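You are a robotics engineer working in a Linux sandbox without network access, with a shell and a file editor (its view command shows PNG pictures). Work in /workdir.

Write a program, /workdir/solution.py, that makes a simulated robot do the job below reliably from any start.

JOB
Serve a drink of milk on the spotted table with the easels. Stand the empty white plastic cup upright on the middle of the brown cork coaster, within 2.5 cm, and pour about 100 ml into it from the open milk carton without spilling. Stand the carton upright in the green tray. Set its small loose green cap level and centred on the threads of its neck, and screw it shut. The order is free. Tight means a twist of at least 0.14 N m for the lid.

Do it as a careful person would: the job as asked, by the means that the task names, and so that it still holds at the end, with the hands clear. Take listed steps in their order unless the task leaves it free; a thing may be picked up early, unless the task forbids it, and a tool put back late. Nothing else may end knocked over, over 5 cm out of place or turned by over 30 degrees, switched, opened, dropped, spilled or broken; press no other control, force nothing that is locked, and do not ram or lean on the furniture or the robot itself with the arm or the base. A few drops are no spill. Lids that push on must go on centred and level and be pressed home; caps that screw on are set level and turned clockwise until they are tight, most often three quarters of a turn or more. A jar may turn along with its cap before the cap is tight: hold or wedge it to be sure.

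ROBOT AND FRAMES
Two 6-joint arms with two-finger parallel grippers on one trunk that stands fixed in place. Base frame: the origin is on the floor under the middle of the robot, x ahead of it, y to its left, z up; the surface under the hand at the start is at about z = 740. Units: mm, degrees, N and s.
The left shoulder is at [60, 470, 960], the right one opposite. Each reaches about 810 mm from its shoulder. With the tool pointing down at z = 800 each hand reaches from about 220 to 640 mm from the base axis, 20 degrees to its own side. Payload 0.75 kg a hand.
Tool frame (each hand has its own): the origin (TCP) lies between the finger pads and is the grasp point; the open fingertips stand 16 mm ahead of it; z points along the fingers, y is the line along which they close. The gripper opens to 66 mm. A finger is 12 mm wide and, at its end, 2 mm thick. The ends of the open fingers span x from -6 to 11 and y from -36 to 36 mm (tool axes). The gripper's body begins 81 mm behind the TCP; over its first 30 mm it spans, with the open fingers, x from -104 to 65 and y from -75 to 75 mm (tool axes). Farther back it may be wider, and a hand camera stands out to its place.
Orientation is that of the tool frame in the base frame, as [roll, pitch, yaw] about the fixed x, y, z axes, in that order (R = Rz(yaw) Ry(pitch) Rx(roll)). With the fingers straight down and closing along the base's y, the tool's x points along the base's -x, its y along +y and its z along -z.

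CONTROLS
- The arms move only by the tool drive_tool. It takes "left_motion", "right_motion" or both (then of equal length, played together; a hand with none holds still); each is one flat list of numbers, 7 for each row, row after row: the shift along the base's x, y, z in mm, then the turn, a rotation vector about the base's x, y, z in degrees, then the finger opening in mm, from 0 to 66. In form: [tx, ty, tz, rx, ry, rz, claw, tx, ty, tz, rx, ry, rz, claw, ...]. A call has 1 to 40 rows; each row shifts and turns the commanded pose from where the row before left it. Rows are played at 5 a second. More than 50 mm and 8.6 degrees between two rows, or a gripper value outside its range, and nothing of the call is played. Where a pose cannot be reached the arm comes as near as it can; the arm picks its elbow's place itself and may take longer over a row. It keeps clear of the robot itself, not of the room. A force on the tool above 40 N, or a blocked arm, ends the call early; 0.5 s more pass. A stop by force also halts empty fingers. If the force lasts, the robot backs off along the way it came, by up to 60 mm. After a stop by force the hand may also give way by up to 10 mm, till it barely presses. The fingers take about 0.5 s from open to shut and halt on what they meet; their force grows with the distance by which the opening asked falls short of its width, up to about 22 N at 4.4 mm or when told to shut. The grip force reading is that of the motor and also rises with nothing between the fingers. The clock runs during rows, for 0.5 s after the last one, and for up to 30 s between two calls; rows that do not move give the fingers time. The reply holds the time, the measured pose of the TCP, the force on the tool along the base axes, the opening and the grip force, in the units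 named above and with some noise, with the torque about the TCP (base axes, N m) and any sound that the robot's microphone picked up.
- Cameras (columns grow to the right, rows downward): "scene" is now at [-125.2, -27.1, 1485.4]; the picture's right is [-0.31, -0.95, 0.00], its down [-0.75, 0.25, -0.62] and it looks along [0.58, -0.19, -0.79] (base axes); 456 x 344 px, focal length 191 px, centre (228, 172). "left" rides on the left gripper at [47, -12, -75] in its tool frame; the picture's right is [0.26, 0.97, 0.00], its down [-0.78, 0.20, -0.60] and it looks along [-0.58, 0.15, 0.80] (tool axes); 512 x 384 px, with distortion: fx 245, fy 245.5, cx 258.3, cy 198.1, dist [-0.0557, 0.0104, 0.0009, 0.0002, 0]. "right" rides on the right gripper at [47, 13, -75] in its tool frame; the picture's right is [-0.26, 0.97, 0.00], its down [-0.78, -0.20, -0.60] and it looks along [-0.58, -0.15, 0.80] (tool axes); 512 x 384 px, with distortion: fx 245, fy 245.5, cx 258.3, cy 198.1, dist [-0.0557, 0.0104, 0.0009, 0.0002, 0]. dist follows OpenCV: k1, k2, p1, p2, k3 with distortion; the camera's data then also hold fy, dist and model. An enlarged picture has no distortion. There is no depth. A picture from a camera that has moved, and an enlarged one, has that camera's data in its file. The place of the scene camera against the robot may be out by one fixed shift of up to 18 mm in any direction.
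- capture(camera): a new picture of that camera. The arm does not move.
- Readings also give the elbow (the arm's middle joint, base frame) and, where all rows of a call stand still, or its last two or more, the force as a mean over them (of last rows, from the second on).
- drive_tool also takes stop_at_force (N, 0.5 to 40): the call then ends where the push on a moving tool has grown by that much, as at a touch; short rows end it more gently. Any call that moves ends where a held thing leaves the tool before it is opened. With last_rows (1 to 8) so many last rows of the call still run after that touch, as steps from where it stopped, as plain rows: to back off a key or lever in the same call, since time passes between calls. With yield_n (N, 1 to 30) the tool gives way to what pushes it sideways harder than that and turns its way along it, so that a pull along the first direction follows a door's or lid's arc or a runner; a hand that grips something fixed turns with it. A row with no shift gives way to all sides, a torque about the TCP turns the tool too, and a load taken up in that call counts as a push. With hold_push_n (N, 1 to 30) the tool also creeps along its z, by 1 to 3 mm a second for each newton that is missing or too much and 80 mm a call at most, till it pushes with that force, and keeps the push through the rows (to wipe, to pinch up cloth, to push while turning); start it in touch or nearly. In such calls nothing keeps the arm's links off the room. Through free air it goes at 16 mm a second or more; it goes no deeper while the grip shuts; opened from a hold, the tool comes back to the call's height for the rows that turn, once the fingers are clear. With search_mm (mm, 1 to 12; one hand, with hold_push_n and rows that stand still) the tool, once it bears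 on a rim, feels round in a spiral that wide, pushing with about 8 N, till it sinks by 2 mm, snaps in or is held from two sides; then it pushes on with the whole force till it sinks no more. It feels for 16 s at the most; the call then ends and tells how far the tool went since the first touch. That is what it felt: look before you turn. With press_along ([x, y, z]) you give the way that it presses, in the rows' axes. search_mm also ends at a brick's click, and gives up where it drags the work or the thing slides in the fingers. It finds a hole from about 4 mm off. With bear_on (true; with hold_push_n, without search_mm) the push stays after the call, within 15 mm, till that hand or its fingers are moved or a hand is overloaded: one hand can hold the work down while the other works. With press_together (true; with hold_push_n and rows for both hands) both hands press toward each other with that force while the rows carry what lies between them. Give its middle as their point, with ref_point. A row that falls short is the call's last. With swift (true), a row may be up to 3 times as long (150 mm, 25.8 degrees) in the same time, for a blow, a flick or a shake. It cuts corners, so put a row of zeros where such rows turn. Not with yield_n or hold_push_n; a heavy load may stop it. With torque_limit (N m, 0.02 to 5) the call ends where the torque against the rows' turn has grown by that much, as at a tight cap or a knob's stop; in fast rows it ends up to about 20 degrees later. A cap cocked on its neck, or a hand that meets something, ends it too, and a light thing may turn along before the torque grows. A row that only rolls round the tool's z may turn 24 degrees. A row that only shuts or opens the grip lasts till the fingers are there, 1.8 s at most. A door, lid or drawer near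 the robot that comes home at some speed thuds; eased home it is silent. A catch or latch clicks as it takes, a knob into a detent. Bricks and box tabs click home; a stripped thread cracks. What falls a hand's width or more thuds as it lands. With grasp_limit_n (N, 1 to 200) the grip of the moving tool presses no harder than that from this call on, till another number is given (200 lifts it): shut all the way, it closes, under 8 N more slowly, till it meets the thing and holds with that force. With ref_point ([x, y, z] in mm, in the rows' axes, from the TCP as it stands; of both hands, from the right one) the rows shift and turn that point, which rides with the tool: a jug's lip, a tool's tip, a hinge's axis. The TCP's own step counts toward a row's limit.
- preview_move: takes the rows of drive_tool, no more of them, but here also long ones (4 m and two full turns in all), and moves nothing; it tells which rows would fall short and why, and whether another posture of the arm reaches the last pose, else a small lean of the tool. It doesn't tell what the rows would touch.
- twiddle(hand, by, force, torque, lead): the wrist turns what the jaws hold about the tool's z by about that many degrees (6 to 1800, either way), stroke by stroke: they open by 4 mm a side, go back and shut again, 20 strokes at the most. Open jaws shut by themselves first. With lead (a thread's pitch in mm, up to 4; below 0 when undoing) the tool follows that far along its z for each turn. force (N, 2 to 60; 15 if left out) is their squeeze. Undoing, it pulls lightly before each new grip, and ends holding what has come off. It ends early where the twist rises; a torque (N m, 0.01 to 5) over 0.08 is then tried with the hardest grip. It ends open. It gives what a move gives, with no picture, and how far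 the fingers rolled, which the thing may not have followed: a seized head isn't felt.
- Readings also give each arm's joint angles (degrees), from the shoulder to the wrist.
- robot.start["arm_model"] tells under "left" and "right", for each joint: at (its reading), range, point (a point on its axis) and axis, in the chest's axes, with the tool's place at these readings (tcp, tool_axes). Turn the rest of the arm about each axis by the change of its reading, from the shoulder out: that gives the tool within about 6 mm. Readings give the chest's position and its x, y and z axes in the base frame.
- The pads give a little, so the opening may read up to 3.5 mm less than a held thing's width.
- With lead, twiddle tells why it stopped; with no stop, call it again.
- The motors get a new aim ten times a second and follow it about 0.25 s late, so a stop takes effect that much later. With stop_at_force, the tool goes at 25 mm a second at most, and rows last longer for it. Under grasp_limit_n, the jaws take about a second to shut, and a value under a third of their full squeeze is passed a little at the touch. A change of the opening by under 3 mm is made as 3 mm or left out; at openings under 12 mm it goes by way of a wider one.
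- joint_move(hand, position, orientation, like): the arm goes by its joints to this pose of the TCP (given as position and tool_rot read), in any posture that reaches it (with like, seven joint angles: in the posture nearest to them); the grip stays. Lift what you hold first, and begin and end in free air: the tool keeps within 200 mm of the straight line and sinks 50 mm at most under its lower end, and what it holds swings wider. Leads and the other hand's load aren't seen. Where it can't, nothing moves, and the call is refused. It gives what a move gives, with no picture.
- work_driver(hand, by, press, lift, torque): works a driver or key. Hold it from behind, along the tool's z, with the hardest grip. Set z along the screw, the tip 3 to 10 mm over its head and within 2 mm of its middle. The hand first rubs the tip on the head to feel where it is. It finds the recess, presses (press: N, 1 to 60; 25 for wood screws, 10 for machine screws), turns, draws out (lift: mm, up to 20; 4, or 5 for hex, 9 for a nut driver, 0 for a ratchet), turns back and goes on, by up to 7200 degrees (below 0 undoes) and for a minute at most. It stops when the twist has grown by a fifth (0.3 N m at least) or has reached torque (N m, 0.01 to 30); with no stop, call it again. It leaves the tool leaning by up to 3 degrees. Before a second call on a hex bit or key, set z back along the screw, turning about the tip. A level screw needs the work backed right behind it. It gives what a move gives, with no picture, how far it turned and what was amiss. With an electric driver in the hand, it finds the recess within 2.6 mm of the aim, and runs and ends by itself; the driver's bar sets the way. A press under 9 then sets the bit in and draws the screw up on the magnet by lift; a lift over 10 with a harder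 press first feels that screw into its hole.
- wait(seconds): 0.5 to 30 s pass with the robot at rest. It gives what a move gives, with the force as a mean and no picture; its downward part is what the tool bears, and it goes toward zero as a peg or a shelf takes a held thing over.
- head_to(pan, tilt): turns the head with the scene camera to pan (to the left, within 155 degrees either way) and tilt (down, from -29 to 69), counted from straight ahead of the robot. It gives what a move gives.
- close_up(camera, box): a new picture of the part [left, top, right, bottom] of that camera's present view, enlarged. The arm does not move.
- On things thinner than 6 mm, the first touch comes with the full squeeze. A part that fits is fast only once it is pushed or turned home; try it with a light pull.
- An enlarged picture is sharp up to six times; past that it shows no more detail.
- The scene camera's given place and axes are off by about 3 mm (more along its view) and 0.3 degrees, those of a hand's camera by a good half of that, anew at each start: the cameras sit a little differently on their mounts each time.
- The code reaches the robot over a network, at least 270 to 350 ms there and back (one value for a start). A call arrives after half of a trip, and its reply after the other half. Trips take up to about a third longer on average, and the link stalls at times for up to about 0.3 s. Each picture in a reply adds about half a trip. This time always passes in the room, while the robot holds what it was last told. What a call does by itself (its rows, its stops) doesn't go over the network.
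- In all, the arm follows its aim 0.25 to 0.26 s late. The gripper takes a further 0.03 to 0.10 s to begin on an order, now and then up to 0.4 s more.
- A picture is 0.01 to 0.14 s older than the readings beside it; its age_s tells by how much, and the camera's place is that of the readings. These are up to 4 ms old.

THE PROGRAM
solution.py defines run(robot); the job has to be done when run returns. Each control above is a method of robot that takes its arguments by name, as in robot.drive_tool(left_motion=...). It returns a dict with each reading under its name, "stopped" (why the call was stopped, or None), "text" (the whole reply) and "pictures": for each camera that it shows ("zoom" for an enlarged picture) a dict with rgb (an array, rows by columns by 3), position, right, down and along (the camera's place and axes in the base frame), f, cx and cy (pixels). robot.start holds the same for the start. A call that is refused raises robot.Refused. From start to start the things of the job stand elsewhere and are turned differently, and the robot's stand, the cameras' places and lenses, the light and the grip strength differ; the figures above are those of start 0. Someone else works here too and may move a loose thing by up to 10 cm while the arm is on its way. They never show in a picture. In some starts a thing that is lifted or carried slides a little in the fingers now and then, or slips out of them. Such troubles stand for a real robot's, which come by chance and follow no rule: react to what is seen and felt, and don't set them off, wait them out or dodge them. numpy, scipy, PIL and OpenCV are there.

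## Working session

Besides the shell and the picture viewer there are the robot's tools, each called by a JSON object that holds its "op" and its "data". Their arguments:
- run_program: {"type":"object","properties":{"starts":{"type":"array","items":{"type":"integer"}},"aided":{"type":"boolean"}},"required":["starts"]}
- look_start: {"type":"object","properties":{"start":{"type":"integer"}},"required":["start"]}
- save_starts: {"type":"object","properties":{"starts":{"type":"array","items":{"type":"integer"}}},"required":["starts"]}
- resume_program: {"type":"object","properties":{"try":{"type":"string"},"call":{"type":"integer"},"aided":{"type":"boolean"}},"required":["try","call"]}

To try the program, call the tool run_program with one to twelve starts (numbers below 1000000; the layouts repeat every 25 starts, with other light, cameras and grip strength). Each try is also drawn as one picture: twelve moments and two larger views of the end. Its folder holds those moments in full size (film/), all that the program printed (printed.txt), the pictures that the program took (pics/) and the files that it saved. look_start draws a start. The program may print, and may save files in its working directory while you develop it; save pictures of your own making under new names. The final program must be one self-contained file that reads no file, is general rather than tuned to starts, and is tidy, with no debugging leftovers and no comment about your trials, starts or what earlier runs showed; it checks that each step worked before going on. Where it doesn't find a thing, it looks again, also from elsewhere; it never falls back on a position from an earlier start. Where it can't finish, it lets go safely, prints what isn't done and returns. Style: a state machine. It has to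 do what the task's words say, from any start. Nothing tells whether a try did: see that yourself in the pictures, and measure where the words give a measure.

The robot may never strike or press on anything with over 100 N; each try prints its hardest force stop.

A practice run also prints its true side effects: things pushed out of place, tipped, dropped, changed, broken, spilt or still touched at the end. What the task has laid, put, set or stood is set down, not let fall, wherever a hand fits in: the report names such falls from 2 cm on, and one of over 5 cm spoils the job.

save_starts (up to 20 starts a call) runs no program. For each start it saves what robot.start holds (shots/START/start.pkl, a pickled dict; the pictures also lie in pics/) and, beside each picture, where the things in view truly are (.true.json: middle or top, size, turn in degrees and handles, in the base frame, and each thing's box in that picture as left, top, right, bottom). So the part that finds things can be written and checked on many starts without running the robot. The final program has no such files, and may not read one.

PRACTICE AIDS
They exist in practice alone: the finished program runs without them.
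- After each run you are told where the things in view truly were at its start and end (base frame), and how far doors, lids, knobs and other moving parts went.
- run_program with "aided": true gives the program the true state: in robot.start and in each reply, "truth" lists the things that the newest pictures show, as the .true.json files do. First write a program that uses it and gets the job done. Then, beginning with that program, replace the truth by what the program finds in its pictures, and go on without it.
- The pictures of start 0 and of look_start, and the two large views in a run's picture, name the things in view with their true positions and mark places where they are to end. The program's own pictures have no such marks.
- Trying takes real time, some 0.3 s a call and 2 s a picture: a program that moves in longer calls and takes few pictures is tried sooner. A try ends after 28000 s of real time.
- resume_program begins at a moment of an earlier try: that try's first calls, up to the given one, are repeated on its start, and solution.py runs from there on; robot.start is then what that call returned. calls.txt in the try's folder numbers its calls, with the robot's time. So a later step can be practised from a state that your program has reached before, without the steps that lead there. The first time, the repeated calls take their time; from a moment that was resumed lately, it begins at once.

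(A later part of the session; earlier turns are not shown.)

View /workdir/view/a.png

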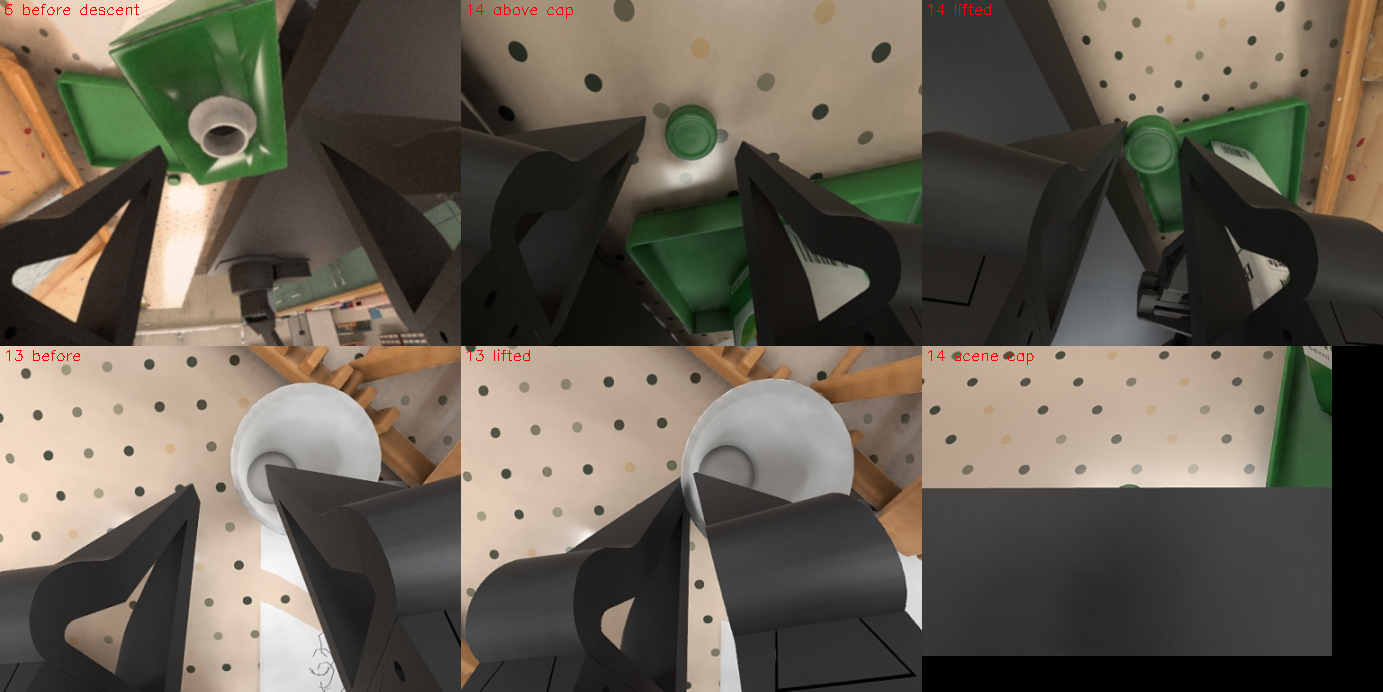

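```bash
cd /workdir && wc -l src/*.py && cat src/60_skills.py
```

```text
  134 src/10_geometry.py
  189 src/20_cameras.py
  233 src/25_things.py
  335 src/30_arm.py
  141 src/40_room.py
   48 src/45_milk.py
  301 src/50_plan.py
  264 src/60_skills.py
  369 src/70_job.py
 2014 total


# ---------------------------------------------------------------- looking and handling

class Eyes:
    """Keeps track of where the things stand."""

    SURE = {CARTON: 0.55, CUP: 0.5, TRAY: 0.35, COASTER: 0.35, CAP: 0.55}

    def __init__(self, robot):
        self.robot, self.cloth, self.at = robot, Cloth(), {}
        self.arms = self.right, self.left = Arm(robot, "right"), Arm(robot, "left")
        self.scene = self.furniture = None

    @property
    def room(self):
        room = self.furniture
        for kind, pose in self.at.items():
            room = room.changed(kind, pose)
        return room

    def zoom(self, point, radius):
        reply = self.robot.close_up(camera="scene", box=self.scene.box(np.array(point, float), radius))
        return View(reply["pictures"]["zoom"]).placed(self.scene.pose)

    def zoom_on(self, kind, pose):
        return self.zoom(pose.apply(kind.level * UP), length(kind.half[:2]))

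    def overview(self):
        return [self.zoom((430, y, TABLE), 250) for y in (260, -260)]

    def sight(self, arm):
        """A picture from a hand's camera, by which its readings are corrected as well."""
        picture = self.robot.capture(camera=arm.side)["pictures"][arm.side]
        if not arm.load or arm.load.grasp.kind is CAP:
            arm.sight(picture, self.cloth)
        return arm.view(picture)

    def hiders(self, kind, arms=True):
        """The tall things that may stand in front of this one, and the arms that hang over it."""
        poses = {**{arm.load.grasp.kind: arm.carried for arm in self.arms if arm.load}, **self.at}
        taller = {CARTON: (), CUP: (CARTON,)}.get(kind, (CARTON, CUP))
        hulls = [hull for arm in self.arms if arms for hull in arm.hulls()]
        return hulls + [tall.corners(poses[tall], 1) for tall in taller if tall in poses]

    def in_sight(self, kind):
        """The share of a thing's outline that nothing hides from the scene camera."""
        outline = self.at[kind].apply(silhouette(kind.parts[0][0], self.scene, self.at[kind])[0])
        return 1 - hidden(self.scene, outline, self.hiders(kind)).mean()

    def level(self, kind, pose):
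        """The height on which a thing stands at that place."""
        for support, top in ((TRAY, TRAY_FLOOR), (COASTER, COASTER_HEIGHT)):
            if kind not in (TRAY, COASTER) and support in self.at:
                if np.all(np.abs(self.at[support].local(pose.p)[:2]) < support.half[:2]):
                    return TABLE + top
        return TABLE

    def confirm(self, kind, guess, enough, view=None):
        """Takes the thing's pose from a close view of the guessed place, if enough of its outline shows there."""
        pose = standing(*guess.p[:2], self.level(kind, guess), guess.yaw)
        pose, share = kind.fit(pose, [view or self.zoom_on(kind, pose)], hiders=self.hiders(kind, view is None))
        if share > enough:
            self.at[kind] = pose
        return share > enough

    def search(self, kind, views, by_hand=False):
        """Looks for a thing all over the table or, if it had a place, round that."""
        def possible(points):
            near = length((points - self.at[kind].p)[..., :2]) < 140 if kind in self.at else True
            return near & self.furniture.vacant(points)

        found = kind.search(views, self.hiders(kind, not by_hand), possible)
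        return found is not None and self.confirm(kind, found[0], self.SURE[kind], views[0] if by_hand else None)

    def find(self, kind):
        """Looks for a thing where it was, then elsewhere. One that can't be seen there is taken to have stayed."""
        sight = self.in_sight(kind) if kind in self.at else None
        if sight and sight > 0.3 and self.confirm(kind, self.at[kind], (self.SURE[kind] + 0.12) * min(sight / 0.8, 1)):
            return True
        return self.search(kind, self.overview()) or sight is not None and sight < 0.45

    def still_there(self, kind):
        """Raises if the thing is seen elsewhere than it was; tells whether it was found at all."""
        before, found = self.at[kind], self.find(kind)
        if length(self.at[kind].p - before.p) > 8:
            raise Trouble(f"the {kind.name} has been moved")
        return found

    def check_load(self, arm):
        """Makes sure that the hand still has its load, and learns from the hand's camera how that lies in the fingers."""
        grasp = arm.load.grasp
        if not arm.holds:
            raise Trouble(f"the {grasp.kind.name} has slipped out")
        view = self.sight(arm)
        if grasp in SIDE_GRASPS:
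            pose, share = CARTON_BODY.fit(arm.carried, [view], (6, 2, 0, 0, 6, 0))
            pose = pose if share > 0.25 else arm.carried
            arm.learn(pose @ Pose(-flap_shift(view, pose) * UP))
        else:
            pose, share = grasp.kind.refit(arm.carried, view, (4, 4, 4, grasp.sway, grasp.sway, 2 * (not grasp.kind.round)))
            arm.learn(pose if share > 0.4 else arm.carried)

    def check_carton(self, arm, view):
        """Learns from afar how far the carton has slid lengthwise, which its long edges don't tell the hand's camera.

        Along the line of sight the likeliest place is taken. What is left across the carton lies with the arm's readings.
        """
        expected, top = arm.carried, CARTON_TOP * UP
        pose, share = CARTON.refit(expected, view, (3, 3, 6, 0.5, 0.5, 0.5), arm.hulls())
        shift, sight = expected.local(pose.apply(top)) - top, top - expected.local(view.pose.p)
        weighted = sight * (1, 1, 0.1)
        shift -= sight * (weighted @ shift) / (weighted @ sight)
        if share > 0.27:
            arm.learn(expected @ Pose(shift[2] * UP))
        if share > 0.6 and length(shift[:2]) > 2:
            arm.align(expected.R[:, :2] @ shift[:2])


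class Hands(Eyes):
    """Moves the arms about, takes things and sets them down."""

    PARKING = {"right": (250, -560, 1080), "left": (230, 400, 1080)}
    LOOKOUTS = {"right": [(320, -260, 1040), (240, -80, 1020)], "left": [(220, 220, 1040), (260, 80, 1020)]}

    def other(self, arm):
        other = self.left if arm is self.right else self.right
        return other.balls(other.q, other.opening)

    @staticmethod
    def swing(arm, q):
        """Goes straight to a posture; rows can't steer a straight wrist, so that stretch is left to joint moves."""
        path = np.linspace(arm.q, q, 30)
        straight = np.flatnonzero(abs(path[:, 4]) < 16)
        if len(straight):
            first, last = max(straight[0] - 1, 0), min(straight[-1] + 1, len(path) - 1)
            if first:
                arm.follow(path[:first + 1], 1.15)
            for stop in np.linspace(path[first], path[last], int(np.abs(path[last] - path[first])[:3].max() / 35) + 2)[1:]:
                arm.jump(stop)
            path = path[last:]
        if len(path) > 1:
            arm.follow(path, 1.15)

    def travel(self, arm, goal, target=None):
        """Takes an empty hand to a posture. Bound for a `target`, it stops short to check on that and on its readings."""
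        route = self.room.route(arm, goal, self.other(arm))
        if route is None:
            raise Trouble("no free way for the arm")
        for q in route[:-1]:
            self.swing(arm, q)
        if target:
            pose, there = arm.tool(goal), arm.balls(goal, 0)[:, :3]
            far = [q for q in np.linspace(arm.q, goal, 60)[5:] if length(arm.balls(q, 0)[:, :3] - there).max() > 70]
            if far:
                self.swing(arm, far[-1])
                self.sight(arm)
                goal = arm.chain.solve(pose.shifted(-arm.error[6:]), goal)
            if self.at[target].p[2] < TABLE + CARTON_TOP:
                self.still_there(target)
        self.swing(arm, goal)

    def hover(self, arm, point):
        """Takes an empty hand, pointing down, to a place high above the table."""
        pose = aimed(point, 0, 90)
        if length(arm.pose.gap(pose)) > 30:
            self.travel(arm, max(arm.postures(pose), key=lambda q: q[4]))

    def park(self):
        for arm in self.arms[::-1]:
            if not arm.load:
                self.hover(arm, self.PARKING[arm.side])

    def look_round(self, kind):
        """Looks for a thing with the free hands' cameras."""
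        for arm in (self.arms if kind is not CAP else self.arms[::-1]):
            for point in () if arm.load else self.LOOKOUTS[arm.side]:
                self.hover(arm, point)
                if self.search(kind, [self.sight(arm)], by_hand=True):
                    return self.park()
            self.park()
        raise Trouble(f"the {kind.name} can't be found")

    def aim(self, arm, grasp, pose):
        """The pose of a thing as the hand's camera sees it from close by."""
        kind, view = grasp.kind, self.sight(arm)
        seen, share = grasp.shape.fit(pose, [view], (5, 5, grasp.depth_doubt, 0, 0, 2 * (not kind.round)), (9, 6, 4, 2.5, 1.5, 1.5))
        if share < 0.35:
            raise Trouble(f"the {kind.name} is not in front of the hand")
        return seen

    def take(self, pick):
        """Grips a thing where it stands. A grasp that fails ranks lower from then on."""
        arm, grasp, pose = pick.arm, pick.grasp, pick.pose
        arm.claw = grasp.opening
        grasp.penalty += 5
        self.travel(arm, pick.before, grasp.kind)
        arm.exit = arm.pose, grasp.opening
        for part, within in grasp.stops:
            pose = self.aim(arm, grasp, pose)
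            arm.go(pose @ grasp.tool.shifted(part * grasp.way), speed=0.35, within=within)
        if length(arm.pose.p - (pose @ grasp.tool).p) > 7:
            raise Trouble(f"the fingers did not get round the {grasp.kind.name}")
        arm.grip(0, grasp.force)
        if not grasp.holds(arm.opening):
            raise Trouble(f"the {grasp.kind.name} is not between the fingers")
        grasp.penalty -= 5
        arm.load, arm.exit, self.at[grasp.kind] = Load(grasp, pose.inverse() @ arm.pose, pose), None, pose

    def check_hold(self, arm):
        self.check_load(arm)
        if arm.load.grasp in SIDE_GRASPS:
            self.check_carton(arm, self.zoom_on(CARTON, arm.carried))

    def carry(self, arm, carry):
        """Lifts the load and carries it on; one that doesn't come up well is put back."""
        kind, slide = arm.load.grasp.kind, arm.slide
        stood = self.at.pop(kind, None)
        for pose in carry.slide:
            arm.go(pose, speed=0.25, free=False)
        if stood:
            arm.load = arm.load._replace(origin=standing(*arm.carried.p[:2], self.level(kind, arm.carried), arm.carried.yaw))
        arm.go(carry.poses[0], speed=0.4, within=5)
        weak = arm.pose.p[2] < carry.poses[0].p[2] - 10
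        if weak:
            arm.strength = min(arm.strength, arm.burden(arm.q)) - 0.3
            arm.relax()
        self.check_hold(arm)
        if stood and (weak or arm.slipping):
            self.set_down(arm, arm.load.origin)
            self.release(arm)
            raise Trouble(f"the {kind.name} did not come up with the hand")
        arm.go(*[pose.shifted(max(arm.slide - slide, 0) * UP) for pose in carry.poses[1:]], speed=0.7)
        self.check_hold(arm)

    def carry_to(self, arm, goals):
        """Carries the load to above the first goal that there is a good way to; returns that goal."""
        grasp, hold, _ = arm.load
        room = self.room.changed(grasp.kind)
        ways = ((plan_carry(room, arm, arm.q, grasp.kind, hold, goal, self.other(arm)), goal) for goal in goals)
        best = best_of(carry and (carry.merit, carry, goal) for carry, goal in ways)
        if best is None:
            raise Trouble(f"no free way for the {grasp.kind.name}")
        self.carry(arm, best[1])
        return best[2]

    def set_down(self, arm, goal):
        """Lowers the load onto a place below it, until it stands there."""
        kind = arm.load.grasp.kind
        arm.go((goal @ arm.load.hold).shifted(9 * UP), speed=0.35)
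        if not arm.lower(arm.carried.p[2] - goal.p[2], 5.0):
            raise Trouble(f"the {kind.name} finds nothing to stand on")
        arm.relax()
        self.at[kind] = standing(*arm.carried.p[:2], goal.p[2], arm.carried.yaw)

    def release(self, arm):
        """Opens the hand and backs it out the way it came."""
        if arm.load:
            grasp = arm.load.grasp
            arm.load, arm.exit = None, (arm.pose @ grasp.tool.inverse() @ grasp.before, grasp.opening)
        if arm.exit:
            (pose, opening), arm.exit = arm.exit, None
            arm.grip(opening)
            arm.go(pose, speed=0.4)
```

```bash
cd /workdir && cat src/70_job.py
```

```text
# ---------------------------------------------------------------- the job

class Job(Hands):
    """The state machine. Each state is a method that returns the next one; `choose` goes by what is seen."""

    DRINK, ENOUGH, TIGHT = 100.0, 88.0, 0.22

    def __init__(self, robot):
        super().__init__(robot)
        self.gauge, self.milk, self.goal, self.turned = None, 0.0, None, 0.0
        self.staged = self.served = self.seated = self.shut = False

    def work(self):
        state, visits = self.begin, Counter()
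        while state and visits[state] < (60 if state in (self.choose, self.survey, self.recover) else 8):
            visits[state] += 1
            try:
                state = state()
            except Exception as trouble:
                print(f"{state.__name__}: {trouble}")
                visits[state] += 11 * (state in (self.survey, self.recover))
                state = self.recover
        self.wind_up()

    def off_centre(self):
        return length((self.at[CUP].p - self.at[COASTER].p)[:2])

    def holding(self, grasps):
        return next((arm for arm in self.arms if arm.load and arm.load.grasp in grasps), None)

    # ---- finding out what is to do

    def begin(self):
        """Ties cameras and arms to the cloth, clears the view, and maps the furniture."""
        pictures = self.robot.start["pictures"]
        if self.scene is None and self.cloth.locate([View(pictures["scene"])], 1.0, 14):
            for arm in self.arms:
                arm.sight(pictures[arm.side], self.cloth)
        for arm in self.arms:
            arm.jump(arm.chain.solve(aimed(self.PARKING[arm.side], 0, 90), arm.q))
        self.robot.head_to(pan=0, tilt=50)
        self.scene = View(self.robot.capture(camera="scene")["pictures"]["scene"])
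        views = self.overview()
        located = self.cloth.locate(views, 1.0, 17)
        if located is None:
            raise Trouble("the spotted table is not in view")
        self.scene = self.scene.placed(located[0])
        views = [view.placed(located[0]) for view in views]
        for arm in self.arms:
            if arm.sighted_at is None:
                self.sight(arm)
        self.furniture = Room(self.right.error[6:] * (1, 1, 0))
        self.search(CARTON, views)
        for number, easel in enumerate(find_easels(views, self.hiders(CUP, arms=False))):
            self.furniture.put_easel(number, *easel)
        for kind in KINDS[1:]:
            self.search(kind, views)
        for kind in KINDS:
            if kind not in self.at:
                self.look_round(kind)
        return self.choose

    def survey(self):
        """Finds all things anew that no hand holds."""
        self.park()
        held = [arm.load.grasp.kind for arm in self.arms if arm.load]
        for kind in KINDS:
            if kind not in held and not (kind is CAP and self.find_cap_on_neck()) and not self.find(kind):
                self.at.pop(kind, None)
                self.look_round(kind)
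        return self.choose

    def find_cap_on_neck(self):
        """Looks whether the cap, once it has left the table, sits on the neck."""
        if CARTON in self.at and (self.seated or CAP not in self.at):
            self.at.pop(CAP, None)
            self.seated = shows_cap(self.zoom_on(CARTON, self.at[CARTON]), self.at[CARTON])
            self.shut &= self.seated
            if self.seated and not self.shut:
                self.at[CAP] = standing(*self.at[CARTON].apply((NECK_TOP - 6) * UP))
        return self.seated

    def choose(self):
        cup_placed = CUP in self.at and self.off_centre() < (22 if self.milk else 14)
        carton_placed = CARTON in self.at and in_tray(self.at[TRAY], self.at[CARTON], 2)
        arm = self.holding(TOP_GRASPS + SIDE_GRASPS)
        if self.holding(RIM_GRASPS):
            return self.set_cup
        if arm:
            if self.goal or arm.slipping:
                return self.let_go if CARTON in self.at else self.set_carton
            if cup_placed and not self.served:
                return self.pour
            if not carton_placed:
                return self.stand_carton if self.served else self.set_carton
            if self.shut or not self.served:
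                return self.let_go
            if not self.holding(CAP_GRASPS):
                return self.take_cap
            return self.screw_cap if self.seated else self.seat_cap
        if not self.served and not self.staged:
            return self.stage_carton
        if not cup_placed:
            return self.take_cup
        if not self.shut:
            return self.take_carton
        return None if carton_placed else self.store_carton

    def recover(self):
        """Frees the hands that hold nothing any more, or only a cap that sits on the neck."""
        for arm in self.arms:
            arm.read(self.robot.wait(seconds=0.5))
            if not arm.holds or self.seated and arm.load.grasp.kind is CAP:
                self.release(arm)
        return self.survey if self.furniture else self.begin

    # ---- moving the carton: that clears the cup's way, and turns the carton for the pouring hand

    def stage_carton(self):
        """Moves the carton if that makes it easier to move the cup and to pour."""
        room, cup = self.room, self.at[COASTER].at_height(TABLE + COASTER_HEIGHT)
        plans = [plan_serving(room, self.right, [self.at[CARTON]], cup, self.scene)]
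        if self.off_centre() > 14:
            plans.append(self.plan_cup())
        merit = min(plan[0] if plan else 0 for plan in plans) - 5 * (min(map(self.in_sight, (CUP, COASTER))) < 0.8)
        move = merit < GOOD and plan_staging(room, self.arms, self.at, cup, self.scene)
        if move and move[0] > merit + 2:
            return self.move_carton(move)
        self.staged = True
        return self.choose if merit > LEAST else self.store_carton

    def store_carton(self):
        move = plan_storing(self.room, self.arms, self.at)
        if move is None:
            raise Trouble("no way to move the carton")
        return self.move_carton(move)

    def move_carton(self, move):
        _, pick, self.goal = move
        self.take(pick)
        return self.set_carton

    def set_carton(self):
        """Sets the carton down at its goal; without one, where it came from; failing that, in the tray."""
        arm, room = self.holding(TOP_GRASPS + SIDE_GRASPS), self.room.changed(CARTON)
        goals = [self.goal or arm.load.origin, *islice(tray_spots(self.at[TRAY], 360), 0, None, 13)]
        goal = self.carry_to(arm, [goal for goal in goals if room.floor_gap(goal.apply(surface(CARTON))) > 4])
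        self.still_there(TRAY)
        self.set_down(arm, goal)
        self.staged = True
        return self.let_go

    # ---- the cup

    def cup_goals(self, cup):
        return [standing(*self.at[COASTER].p[:2], TABLE + COASTER_HEIGHT, cup.yaw + swivel) for swivel in (0, -40, 40)]

    def plan_cup(self):
        return plan_move(self.room, plan_picks(self.room, self.arms, self.at[CUP], RIM_GRASPS), self.cup_goals)

    def take_cup(self):
        move = self.plan_cup()
        if (move is None or move[0] < FAIR) and not in_tray(self.at[TRAY], self.at[CARTON]):
            return self.store_carton
        if move is None:
            raise Trouble("no way to move the cup")
        self.take(move[1])
        return self.set_cup

    def set_cup(self):
        arm = self.holding(RIM_GRASPS)
        self.find(COASTER)
        goal = self.carry_to(arm, self.cup_goals(arm.carried))
        self.still_there(COASTER)
        self.set_down(arm, goal)
        return self.let_go

    # ---- the milk

    def take_carton(self):
        """Takes the carton by its sides: to pour from it, or to hold it while it is capped."""
        room, carton = self.room, self.at[CARTON]
        if self.served:
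            ways = ((pick, plan_standing(room, self.arms, self.at, pick.at, pick.grasp, pick.grasp.tool))
                    for pick in plan_picks(room, [self.right], carton, SIDE_GRASPS)[:6])
            plan = best_of((stand and (min(pick.merit, stand[0]), pick) for pick, stand in ways), FAIR - 2)
        else:
            plan = plan_serving(room, self.right, [carton], self.at[CUP], self.scene)
        if plan is None:
            return self.stage_carton
        self.goal = None
        self.take(plan[1])
        return self.choose

    def pour(self):
        arm, room = self.right, self.room.changed(CARTON)
        cup, hold = self.at[CUP], arm.load.hold
        way = plan_way_to_pour(room, arm, arm.q, hold, cup, plan_pours(room, arm, hold, cup, self.scene))
        if way is None:
            self.staged = False
            return self.let_go if CARTON in self.at else self.set_carton
        _, pour, carry = way
        self.carry(arm, carry)
        if not arm.slipping:
            if not self.still_there(CUP):
                raise Trouble("the cup is not to be seen")
            try:
                self.fill(pour)
            finally:
                if arm.holds:
                    arm.go(*[spout(cup, pour, tilt) @ arm.load.hold for tilt in (FIRST_TILT, READY_TILT)], speed=0.6)
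        return self.choose

    def tilt_to(self, pour, tilt, speed=0.4):
        """Tilts the carton over the cup and looks: how it lies in the hand, and how much milk there is."""
        arm, cup = self.right, self.at[CUP]
        arm.go(spout(cup, pour, tilt) @ arm.load.hold, speed=speed)
        self.check_load(arm)
        view = self.zoom(cup.p + 95 * UP, 66)
        self.check_carton(arm, view)
        hiders = [CARTON.corners(arm.carried, 3), *arm.hulls()]
        if tilt <= READY_TILT and not self.milk:
            self.gauge = Gauge(cup, view, hiders)
        return self.gauge.read(cup, view, hiders)

    def fill(self, pour):
        """Tilts on by small steps, keeps the flow to a thin stream, and stops ahead of the mark."""
        tilt, flow = FIRST_TILT, 0.0
        self.tilt_to(pour, READY_TILT)
        while not self.served:
            since = self.right.time
            seen = self.tilt_to(pour, tilt)
            span = self.right.time - since
            if self.milk:
                surprise = np.clip(seen - self.milk - flow * span, -10, 20) if seen else 0.0
                self.milk, flow = self.milk + flow * span + 0.7 * surprise, max(flow + 0.4 * surprise / span, 0)
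            elif seen:
                self.milk, flow = min(seen, 60), np.clip(seen / 7, 4, 8)
            dry = tilt >= LAST_TILT and flow < 0.5
            if self.milk + (0.5 + span / 2) * flow > self.DRINK or dry:
                self.tilt_to(pour, tilt - 14, speed=1.0)
                self.robot.wait(seconds=3)
                self.milk, flow = self.tilt_to(pour, tilt - 14) or self.milk, 0.0
                self.served = self.milk > self.ENOUGH or dry
            else:
                wanted = np.clip((self.DRINK - self.milk) / 7, 3, 5.5)
                step = np.clip(0.5 + 0.2 * (wanted - flow), 0, 1.5) if self.milk else 0.9
                tilt = min(tilt + step, LAST_TILT)

    def stand_carton(self):
        arm = self.right
        self.find(TRAY)
        plan = plan_standing(self.room, self.arms, self.at, arm.q, arm.load.grasp, arm.load.hold)
        if plan is None:
            return self.let_go if CARTON in self.at else self.set_carton
        self.carry(arm, plan[1])
        self.still_there(TRAY)
        self.set_down(arm, plan[2])
        if not self.confirm(CARTON, self.at[CARTON], 0.4):
            self.release(arm)
            raise Trouble("the carton does not stand as it should")
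        return self.choose

    # ---- the cap

    def take_cap(self):
        if not self.seated and not self.find(CAP):
            raise Trouble("the cap is not to be seen")
        if self.seated:
            plan = best_of((pick.merit, pick) for pick in plan_picks(self.room, [self.left], self.at[CAP], CAP_GRASPS))
        else:
            plan = plan_capping(self.room, self.left, self.at, self.other(self.left))
        if plan is None:
            return self.stand_carton
        self.take(plan[1])
        return self.choose

    def measure_cap(self):
        """Sees cap and neck from two sides; returns the shift that would lay the cap's rim on the neck's."""
        arm = self.left
        views = [self.sight(arm), self.zoom_on(CARTON, self.at[CARTON].shifted(20 * UP))]
        cap, share = CAP.fit(arm.carried, views, (4, 4, 4, 0.5, 0.5, 0))
        carton, carton_share = CARTON.fit(self.at[CARTON], views, (4, 4, 4, 1, 1, 2), hiders=[CAP.corners(cap)])
        if share < 0.3 or carton_share < 0.3:
            raise Trouble("cap and neck are not both to be seen")
        arm.load, self.at[CARTON] = arm.load._replace(hold=cap.inverse() @ arm.pose), carton
        return carton.apply(NECK_TOP * UP) - cap.p

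    def seat_cap(self):
        arm = self.left
        self.carry_to(arm, over_neck(self.at[CARTON]))
        level = aimed((0, 0, 0), arm.carried.yaw, 90).R
        for _ in range(4):
            for height in (12, 4):
                arm.go(Pose(self.measure_cap() + arm.pose.p + height * UP, level), speed=0.3, within=0.8)
            arm.lower(9, 3.0)
            miss = self.measure_cap()
            if miss[2] > 2.5 and length(miss[:2]) < 3:
                self.seated, self.turned = True, 0.0
                return self.screw_cap
            arm.go(arm.pose.shifted(14 * UP), speed=0.3)
        raise Trouble("the cap does not go onto the threads")

    def regrip_cap(self):
        """Takes the seated cap anew, at the full depth and with the wrist turned back."""
        arm = self.left
        arm.relax()
        arm.grip(arm.load.grasp.opening - 6)
        arm.roll(min(arm.read_q[5] - 90, 0))
        if arm.slide > 1.5:
            arm.go(arm.pose.shifted(-arm.slide * UP), speed=0.2, within=0.8)
            arm.load = arm.load._replace(hold=arm.load.grasp.tool)
        arm.grip(0, arm.load.grasp.force)

    def screw_cap(self):
        """Turns the cap until its twist says tight twice running. One that binds at once is cocked, and is set anew."""
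        arm, twists = self.left, [0.0, 0.0]
        self.at.pop(CAP, None)
        while min(twists[-2:]) < self.TIGHT and twists[-1] < 1.7 * self.TIGHT:
            if self.turned > 900 or not arm.holds:
                self.seated = False
                raise Trouble("the cap does not get tight")
            travel = arm.read_q[5] - arm.chain.low[5] - 12
            if travel < 10 or arm.slipping:
                self.regrip_cap()
            else:
                step = min(travel, 45 if self.turned < 180 and twists[-1] < 0.1 else 12 if twists[-1] < 0.18 else 7)
                arm.roll(step)
                self.turned += step
                twists.append(arm.twist)
        if self.turned < 130:
            arm.roll(-self.turned - 30)
            self.seated = False
            raise Trouble("the cap is cocked")
        self.shut = True
        return self.let_go

    # ---- the end

    def let_go(self):
        for arm in self.arms[::-1]:
            if arm.load:
                arm.relax()
                self.release(arm)
        self.goal = None
        return self.survey

    def wind_up(self):
        """Puts down what is still held, and tells what is not done."""
        for arm in self.arms[::-1]:
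            try:
                if arm.holds and arm.load.grasp.kind not in self.at and not (self.seated and arm is self.left):
                    self.set_down(arm, self.carry_to(arm, [arm.load.origin]))
                self.release(arm)
            except (Trouble, self.robot.Refused) as trouble:
                print(f"the {arm.side} hand could not be freed: {trouble}")
        known = self.at.keys()
        done = {"the cup is not on the coaster": {CUP, COASTER} <= known and self.off_centre() < 25,
                f"the cup holds only {self.milk:.0f} ml": self.milk > self.ENOUGH,
                "the carton is not in the tray": {CARTON, TRAY} <= known and in_tray(self.at[TRAY], self.at[CARTON]),
                "the cap is not screwed on": self.shut}
        missing = [words for words, true in done.items() if not true]
        print("Not done: " + "; ".join(missing) if missing else f"Done: {self.milk:.0f} ml served, carton shut and in the tray.")


def run(robot):
    Job(robot).work()
```

```bash
cd /workdir && cat src/30_arm.py
```

```text
# ---------------------------------------------------------------- arms

class Chain:
    """Kinematics of one arm: waist, shoulder, elbow, forearm roll, wrist pitch, wrist roll."""

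    def __init__(self, model, chest):
        points = np.array(model["point"], float)
        self.shoulder = points[1] + chest
        self.sense = np.sign(model["axis"][0][2])
        self.upper = length(points[3] - points[1])
        self.fore = length(points[5] - points[3])
        self.hand = length(model["tcp"] - points[5])
        upper = (points[3] - points[1]) @ about_z(self.sense * model["at"][0])
        self.crook = np.degrees(np.arctan2(upper[0], upper[2])) - model["at"][1]
        self.low, self.high = np.delete(np.array(model["range"], float), 2, 0).T

    def frames(self, q):
        """Elbow, wrist and tool pose."""
        waist = about_z(self.sense * q[0])
        elbow = self.shoulder + self.upper * waist @ about_y(q[1] + self.crook)[:, 2]
        fore = waist @ about_y(q[1] + q[2])
        wrist = elbow + self.fore * fore[:, 2]
        R = fore @ about_z(self.sense * q[3]) @ about_y(q[4]) @ about_z(self.sense * q[5])
        return elbow, wrist, Pose(wrist + self.hand * R[:, 2], R)

    def tool(self, q):
        return self.frames(q)[2]

    def postures(self, pose):
        """The elbow-up joint angles for a tool pose, with the wrist either way round."""
        wrist = pose.p - self.hand * pose.R[:, 2] - self.shoulder
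        span = length(wrist)
        if not abs(self.upper - self.fore) < span < self.upper + self.fore:
            return []
        lean = np.degrees(np.arctan2(length(wrist[:2]), wrist[2]))
        upper = lean - np.degrees(np.arccos((self.upper ** 2 + span ** 2 - self.fore ** 2) / (2 * self.upper * span)))
        fore = lean + np.degrees(np.arccos((self.fore ** 2 + span ** 2 - self.upper ** 2) / (2 * self.fore * span)))
        waist = heading_of(wrist)
        M = (about_z(waist) @ about_y(fore)).T @ pose.R
        pitch = np.degrees(np.arccos(np.clip(M[2, 2], -1, 1)))
        roll, spin = heading_of(M[:, 2]), heading_of((-M[2, 0], M[2, 1]))
        arm = [self.sense * waist, upper - self.crook, fore - upper + self.crook]
        return [np.array(arm + [wrap(self.sense * (roll + flip)), sign * pitch, wrap(self.sense * (spin + flip))])
                for flip, sign in ((0, 1), (180, -1))]

    def solve(self, pose, near):
        options = [near + wrap(q - near) for q in self.postures(pose)]
        return min(options, key=lambda q: np.abs(q - near).sum()) if options else None


class Arm:
    """One arm, moved in true table coordinates.

    `error` holds what the readings lack (six joint offsets and a shift of the base), and is
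    filtered from the cloth as the hand's camera sees it. `slack` and `PLAY` describe how far
    each soft joint trails its command, so that commands can lead by as much.
    """

    PLAY = np.array([0.2, 1.05, 0.5, 0.2, 0.25, 0.2])
    MARGIN = np.array([5.0, 5.0, 40.0, 5.0, 5.0, 5.0])
    FINGER = np.array([[3, 2, 11, 5], [2, 5, 0, 9], [0, 9, -18, 15], [-12, 14, -42, 17], [12, 14, -42, 17]], float)
    BODY = np.array([[x, y, -88, 22] for x in (-10, 10) for y in (-57, -28, 0, 28, 57)]
                    + [[52, -10, -84, 15], [52, 10, -84, 15], [35, 0, -98, 16], [-48, 0, -122, 18], [-72, 0, -116, 26],
                       [-91, 0, -112, 26], [0, 0, -128, 40], [0, 0, -165, 42], [0, 0, -200, 45]], float)

    def __init__(self, robot, side):
        self.robot, self.side = robot, side
        self.chain = Chain(robot.start["arm_model"][side], np.array(robot.start["chest position"], float))
        self.error = np.zeros(9)
        self.spread = np.diag(np.array([1.1, 0.5, 0.6, 2.2, 1.6, 2.5, 15.0, 15.0, 3.0]) ** 2)
        self.slack = self.unloaded_slack = self.lead = np.zeros(6)
        self.read(robot.start)
        self.command = self.read_pose
        view = View(robot.start["pictures"][side])
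        self.mount = self.given_mount = self.read_pose.inverse() @ view.pose
        fingers, share = FINGERS.fit(Pose(), [view.placed(self.mount)], (3, 3, 3, 0, 0, 0), (5, 3, 2, 1, 1))
        if share > 0.4:
            self.mount = self.mount.shifted(-fingers.p)
        self.sighted_at = None
        self.claw, self.strength = 66.0, 12.4
        self.load = self.exit = None

    def read(self, reply):
        side = self.side
        self.read_pose = Pose(reply[side + "_position"],
                              Rotation.from_euler("xyz", reply[side + "_tool_rot"], degrees=True).as_matrix())
        coarse = np.delete(np.array(reply[side + "_joint angles"], float), 2)
        fine = self.chain.solve(self.read_pose, coarse)
        self.read_q = coarse if fine is None else np.clip(fine, coarse - 0.06, coarse + 0.06)
        self.opening = reply[side + "_opening"]
        self.twist = -np.dot(reply[side + "_ft_torque"], self.read_pose.R[:, 2])
        self.time = reply["t"]

    @property
    def q(self):
        return self.read_q + self.error[:6]

    @property
    def pose(self):
        return self.tool(self.q)

    @property
    def carried(self):
        return self.pose @ self.load.hold.inverse()

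    @property
    def slide(self):
        """How far the load has slid down in the fingers."""
        return self.load.hold.p[2] - self.load.grasp.tool.p[2]

    @property
    def slipping(self):
        return self.slide > self.load.grasp.give

    @property
    def holds(self):
        return self.load is not None and self.load.grasp.holds(self.opening)

    def learn(self, pose):
        """Takes the load to lie at this pose, unless that differs by no more than a fit's noise."""
        if length(self.carried.gap(pose)) > 1.8:
            self.load = self.load._replace(hold=pose.inverse() @ self.pose)

    def tool(self, q):
        return self.chain.tool(q).shifted(self.error[6:])

    def sag(self, q):
        """By how much the command has to lead each joint against the arm's weight."""
        elbow, _, tool = self.chain.frames(q)
        outward = about_z(self.chain.sense * q[0])[:, 0]
        return self.slack + [0, -0.0028 * (tool.p - self.chain.shoulder) @ outward, -0.0012 * (tool.p - elbow) @ outward, 0, 0, 0]

    def balls(self, q, opening):
        """The arm as balls (x, y, z, radius): the fingers' come first."""
        elbow, wrist, tool = self.chain.frames(q)
        hand = np.r_[self.FINGER + (0, opening / 2, 0, 0), (self.FINGER + (0, opening / 2, 0, 0)) * (1, -1, 1, 1), self.BODY]
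        parts = np.linspace(0, 0.85, 6)[:, None]
        links = np.r_[elbow + parts * (wrist - elbow), elbow + parts[1:4] * (self.chain.shoulder - elbow)]
        return np.c_[np.r_[tool.apply(hand[:, :3]), links] + self.error[6:], np.r_[hand[:, 3], [40.0] * len(links)]]

    def hulls(self):
        """The fingers, the hand's parts and the links as they stand, each as the corners of a convex body."""
        balls = self.balls(self.q, self.opening)
        corners = balls[:, None, :3] + balls[:, None, 3:] * np.r_[np.eye(3), -np.eye(3)]
        return [part.reshape(-1, 3) for part in np.split(corners, (5, 10, 23, 26, 29, 35))]

    def ease(self, path):
        """How many degrees the postures stay from the joints' limits and from a straight wrist."""
        path = np.atleast_2d(path)
        return min((path - self.chain.low - self.MARGIN).min(), (self.chain.high - 5 - path).min(), abs(path[:, 4]).min() - 8)

    def burden(self, q):
        """The shoulder's torque in N m with the carton in the hand."""
        elbow, wrist, tool = self.chain.frames(q)
        reaches = (np.array([elbow, wrist, tool.p]) - self.chain.shoulder) @ about_z(self.chain.sense * q[0])[:, 0]
        return reaches @ (8.5, 8.5, 10.0) / 1000

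    def reserve(self, path, lifted=True):
        """How easily the arm takes the carton along a path, on the scale of `Room.merit`.

        The shoulder raises only so much, and a stretched arm that draws in takes its own friction for a blow.
        """
        merits = [np.inf]
        for a, b in zip(path, path[1:]):
            rising, folding = b[1] < a[1] - 0.1, b[2] > a[2] + 0.1
            merits.append(2 * (a[2] - (56 if rising and folding else 46)))
            if rising and lifted:
                merits.append(4 + 20 * (self.strength - self.burden(a)))
        return min(merits)

    def postures(self, pose):
        return [q for q in self.chain.postures(pose.shifted(-self.error[6:])) if self.ease(q) > 0]

    def line(self, q, *poses, step=12.0):
        """Joint path from q along straight lines through the poses; None if the arm can't follow."""
        path = [q]
        for goal in poses:
            start = self.tool(path[-1])
            gap = start.gap(goal)
            count = int(max(length(gap[:3]) / step, length(gap[3:]) / (step / 3))) + 1
            for part in np.arange(1, count + 1) / count:
                q = self.chain.solve(start.towards(goal, part).shifted(-self.error[6:]), path[-1])
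                if q is None or self.ease(q) < -3 or np.abs(q - path[-1]).max() > 1.6 * step:
                    return None
                path.append(q)
        return path

    # ---- sight

    def view(self, picture):
        """A hand picture, placed by the corrected readings."""
        view = View(picture)
        fresh = self.chain.solve(view.pose @ self.given_mount.inverse(), self.read_q)
        if fresh is not None and np.abs(fresh - self.read_q).max() < 1.0:
            self.read_q = fresh
        return view.placed(self.pose @ self.mount)

    def sight(self, picture, cloth):
        """Corrects the readings by the cloth in a picture of the hand's camera; tells whether it could."""
        located = cloth.locate([self.view(picture)], *((6.0, 50.0) if self.sighted_at is None else (1.5, 14.0)))
        return located is not None and self.correct(*located)

    def correct(self, camera, spread):
        """Takes in the camera's true pose, unless it is far from what the readings allow."""
        known = self.spread
        if self.sighted_at is not None:
            moved = min(1.0, 0.15 + np.abs(self.read_q - self.sighted_at).max() / 25)
            known = known + np.diag((moved * np.array([0.2, 0.15, 0.15, 0.1, 0.15, 0.1, 0.8, 0.8, 0.8])) ** 2)
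        before, H = self.error, np.zeros((6, 9))
        for _ in range(3):
            seen = self.pose @ self.mount
            H[:3, 6:] = np.eye(3)
            for i in range(6):
                H[:, i] = seen.gap(self.tool(self.q + 0.1 * np.eye(6)[i]) @ self.mount) / 0.1
            weight = np.linalg.inv(H @ known @ H.T + spread + np.diag([0.03] * 3 + [0.003] * 3))
            miss = seen.gap(camera) + H @ (self.error - before)
            self.error = before + known @ H.T @ weight @ miss
        if miss @ weight @ miss > 60:
            self.error = before
            return False
        self.spread = known - known @ H.T @ weight @ H @ known
        self.sighted_at = self.read_q
        return True

    def align(self, shift):
        """Corrects the readings by a shift that a known thing shows."""
        self.error = self.error + np.r_[np.zeros(6), shift]
        self.spread[6:, 6:] += np.outer(shift, shift)

    # ---- motion

    def play_rows(self, rows, **options):
        reply = self.robot.drive_tool(**{self.side + "_motion": [float(x) for row in rows for x in row]}, **options)
        return self.take_reply(reply)

    def take_reply(self, reply):
        """After a stop, the robot's own aim is where the tool stands."""
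        self.read(reply)
        if reply["stopped"]:
            self.command, self.lead = self.read_pose, np.zeros(6)
            raise Stopped(reply["stopped"])

    def drive(self, joints, sharp=6.0, free=True):
        """Plays one row for each set of true joint angles, leading each joint through its friction.

        In free air the lead is dropped at the end, lest the joints creep on, and what they fall short by is learned.
        """
        aims, last, lead = [], self.q, self.lead
        for q in joints:
            lead = np.clip(lead + sharp * (q - last), -self.PLAY, self.PLAY)
            aims.append(q - self.error[:6] + self.sag(q) + lead)
            last = q
        aims += [aims[-1]] * 2 + [aims[-1] - lead] * free
        poses = [self.command] + [self.chain.tool(aim) for aim in aims]
        rows = []
        for a, b in zip(poses, poses[1:]):
            step = a.gap(b)
            count = int(max(length(step[:3]) / 48, length(step[3:]) / 8.4)) + 1
            rows += [[*step / count, self.claw]] * count
        for first in range(0, len(rows), 40):
            self.play_rows(rows[first:first + 40])
        self.command, self.lead = poses[-1], lead * (not free)
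        if free and np.abs(last - self.q).max() > 6:
            raise Trouble("the arm has not got to where it was sent")
        if free:
            short = (last - self.q) * (np.abs(lead) > 0.9 * self.PLAY)
            self.slack = np.clip(self.slack + short - 0.5 * np.clip(short, -0.5, 0.5), -3, 3)
            self.unloaded_slack = self.unloaded_slack if self.load else self.slack

    def jump(self, q):
        """Goes by the joints to a posture in free air."""
        aim = q - self.error[:6] + self.sag(q)
        pose = self.chain.tool(aim)
        self.take_reply(self.robot.joint_move(
            hand=self.side, position=pose.p.tolist(), like=np.insert(aim, 2, 0.0).tolist(),
            orientation=Rotation.from_matrix(pose.R).as_euler("xyz", degrees=True).tolist()))
        self.command, self.lead = pose, np.zeros(6)

    def follow(self, path, speed=1.0, free=True):
        """Follows a joint path, starting and ending gently. Speed 1 is about 150 mm/s."""
        path = np.array([self.q, *path[1:]])
        poses = [self.tool(q) for q in path]
        gaps = np.array([a.gap(b) for a, b in zip(poses, poses[1:])])
        cost = np.max([length(gaps[:, :3]) / 30, length(gaps[:, 3:]) / 6, np.abs(np.diff(path, axis=0)).max(1) / 9], 0)
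        along = np.r_[0, np.cumsum(cost / speed + 1e-6)]
        legs = np.linspace(0, along[-1], int(along[-1] / 30) + 2)
        for start, end in zip(legs, legs[1:]):
            count = int(end - start + min(5, 3 * np.sqrt(end - start))) + 1
            pace = np.minimum(np.minimum(np.arange(count), np.arange(count)[::-1]) + 1, 5)
            times = start + (end - start) * np.cumsum(pace) / pace.sum()
            self.drive(np.transpose([np.interp(times, along, joint) for joint in path.T]), free=free)

    def go(self, *poses, speed=1.0, within=None, free=True):
        """Takes the tool along straight lines through the poses."""
        path = self.line(self.q, *poses)
        if path is None:
            raise Trouble("the arm can't follow that way")
        self.follow(path, speed, free)
        if within:
            self.settle(poses[-1], within)

    def settle(self, goal, within, tries=6):
        """Nudges the joints through their friction until the tool stands at the goal."""
        for attempt in range(tries):
            gap = self.pose.gap(goal)
            q = self.chain.solve(goal.shifted(-self.error[6:]), self.q)
            if q is None or max(length(gap[:3]), length(gap[3:])) < within * (1 + 0.1 * attempt):
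                return
            self.drive([np.where(np.abs(q - self.q) > (0.06, 0.06, 0.08, 0.15, 0.15, 0.4), q, self.q)], sharp=1e3)

    def relax(self):
        """Takes the command back to where the tool stands, so that it neither bears nor presses."""
        self.lead, self.slack = np.zeros(6), self.unloaded_slack
        self.drive([self.q], free=False)

    def lower(self, distance, beyond):
        """Goes down until the hand or its load bears on something; tells whether it does."""
        start = self.pose
        for depth in distance + beyond * np.arange(1, 4):
            self.go(start.shifted(-depth * UP), speed=0.25, free=False)
            if depth - (start.p[2] - self.pose.p[2]) > 0.6 * beyond:
                return True
        return False

    def roll(self, angle):
        """Turns the tool about its own axis, and nothing else."""
        count = int(abs(angle) / 8) + 1
        step = self.command.R[:, 2] * angle / count
        self.play_rows([[0, 0, 0, *step, self.claw]] * count + [[0] * 6 + [self.claw]] * 2)
        self.command = self.command.turned(count * step)

    def grip(self, opening, force=200):
        self.claw = opening
        self.play_rows([[0] * 6 + [opening]] * 3, grasp_limit_n=force)
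```

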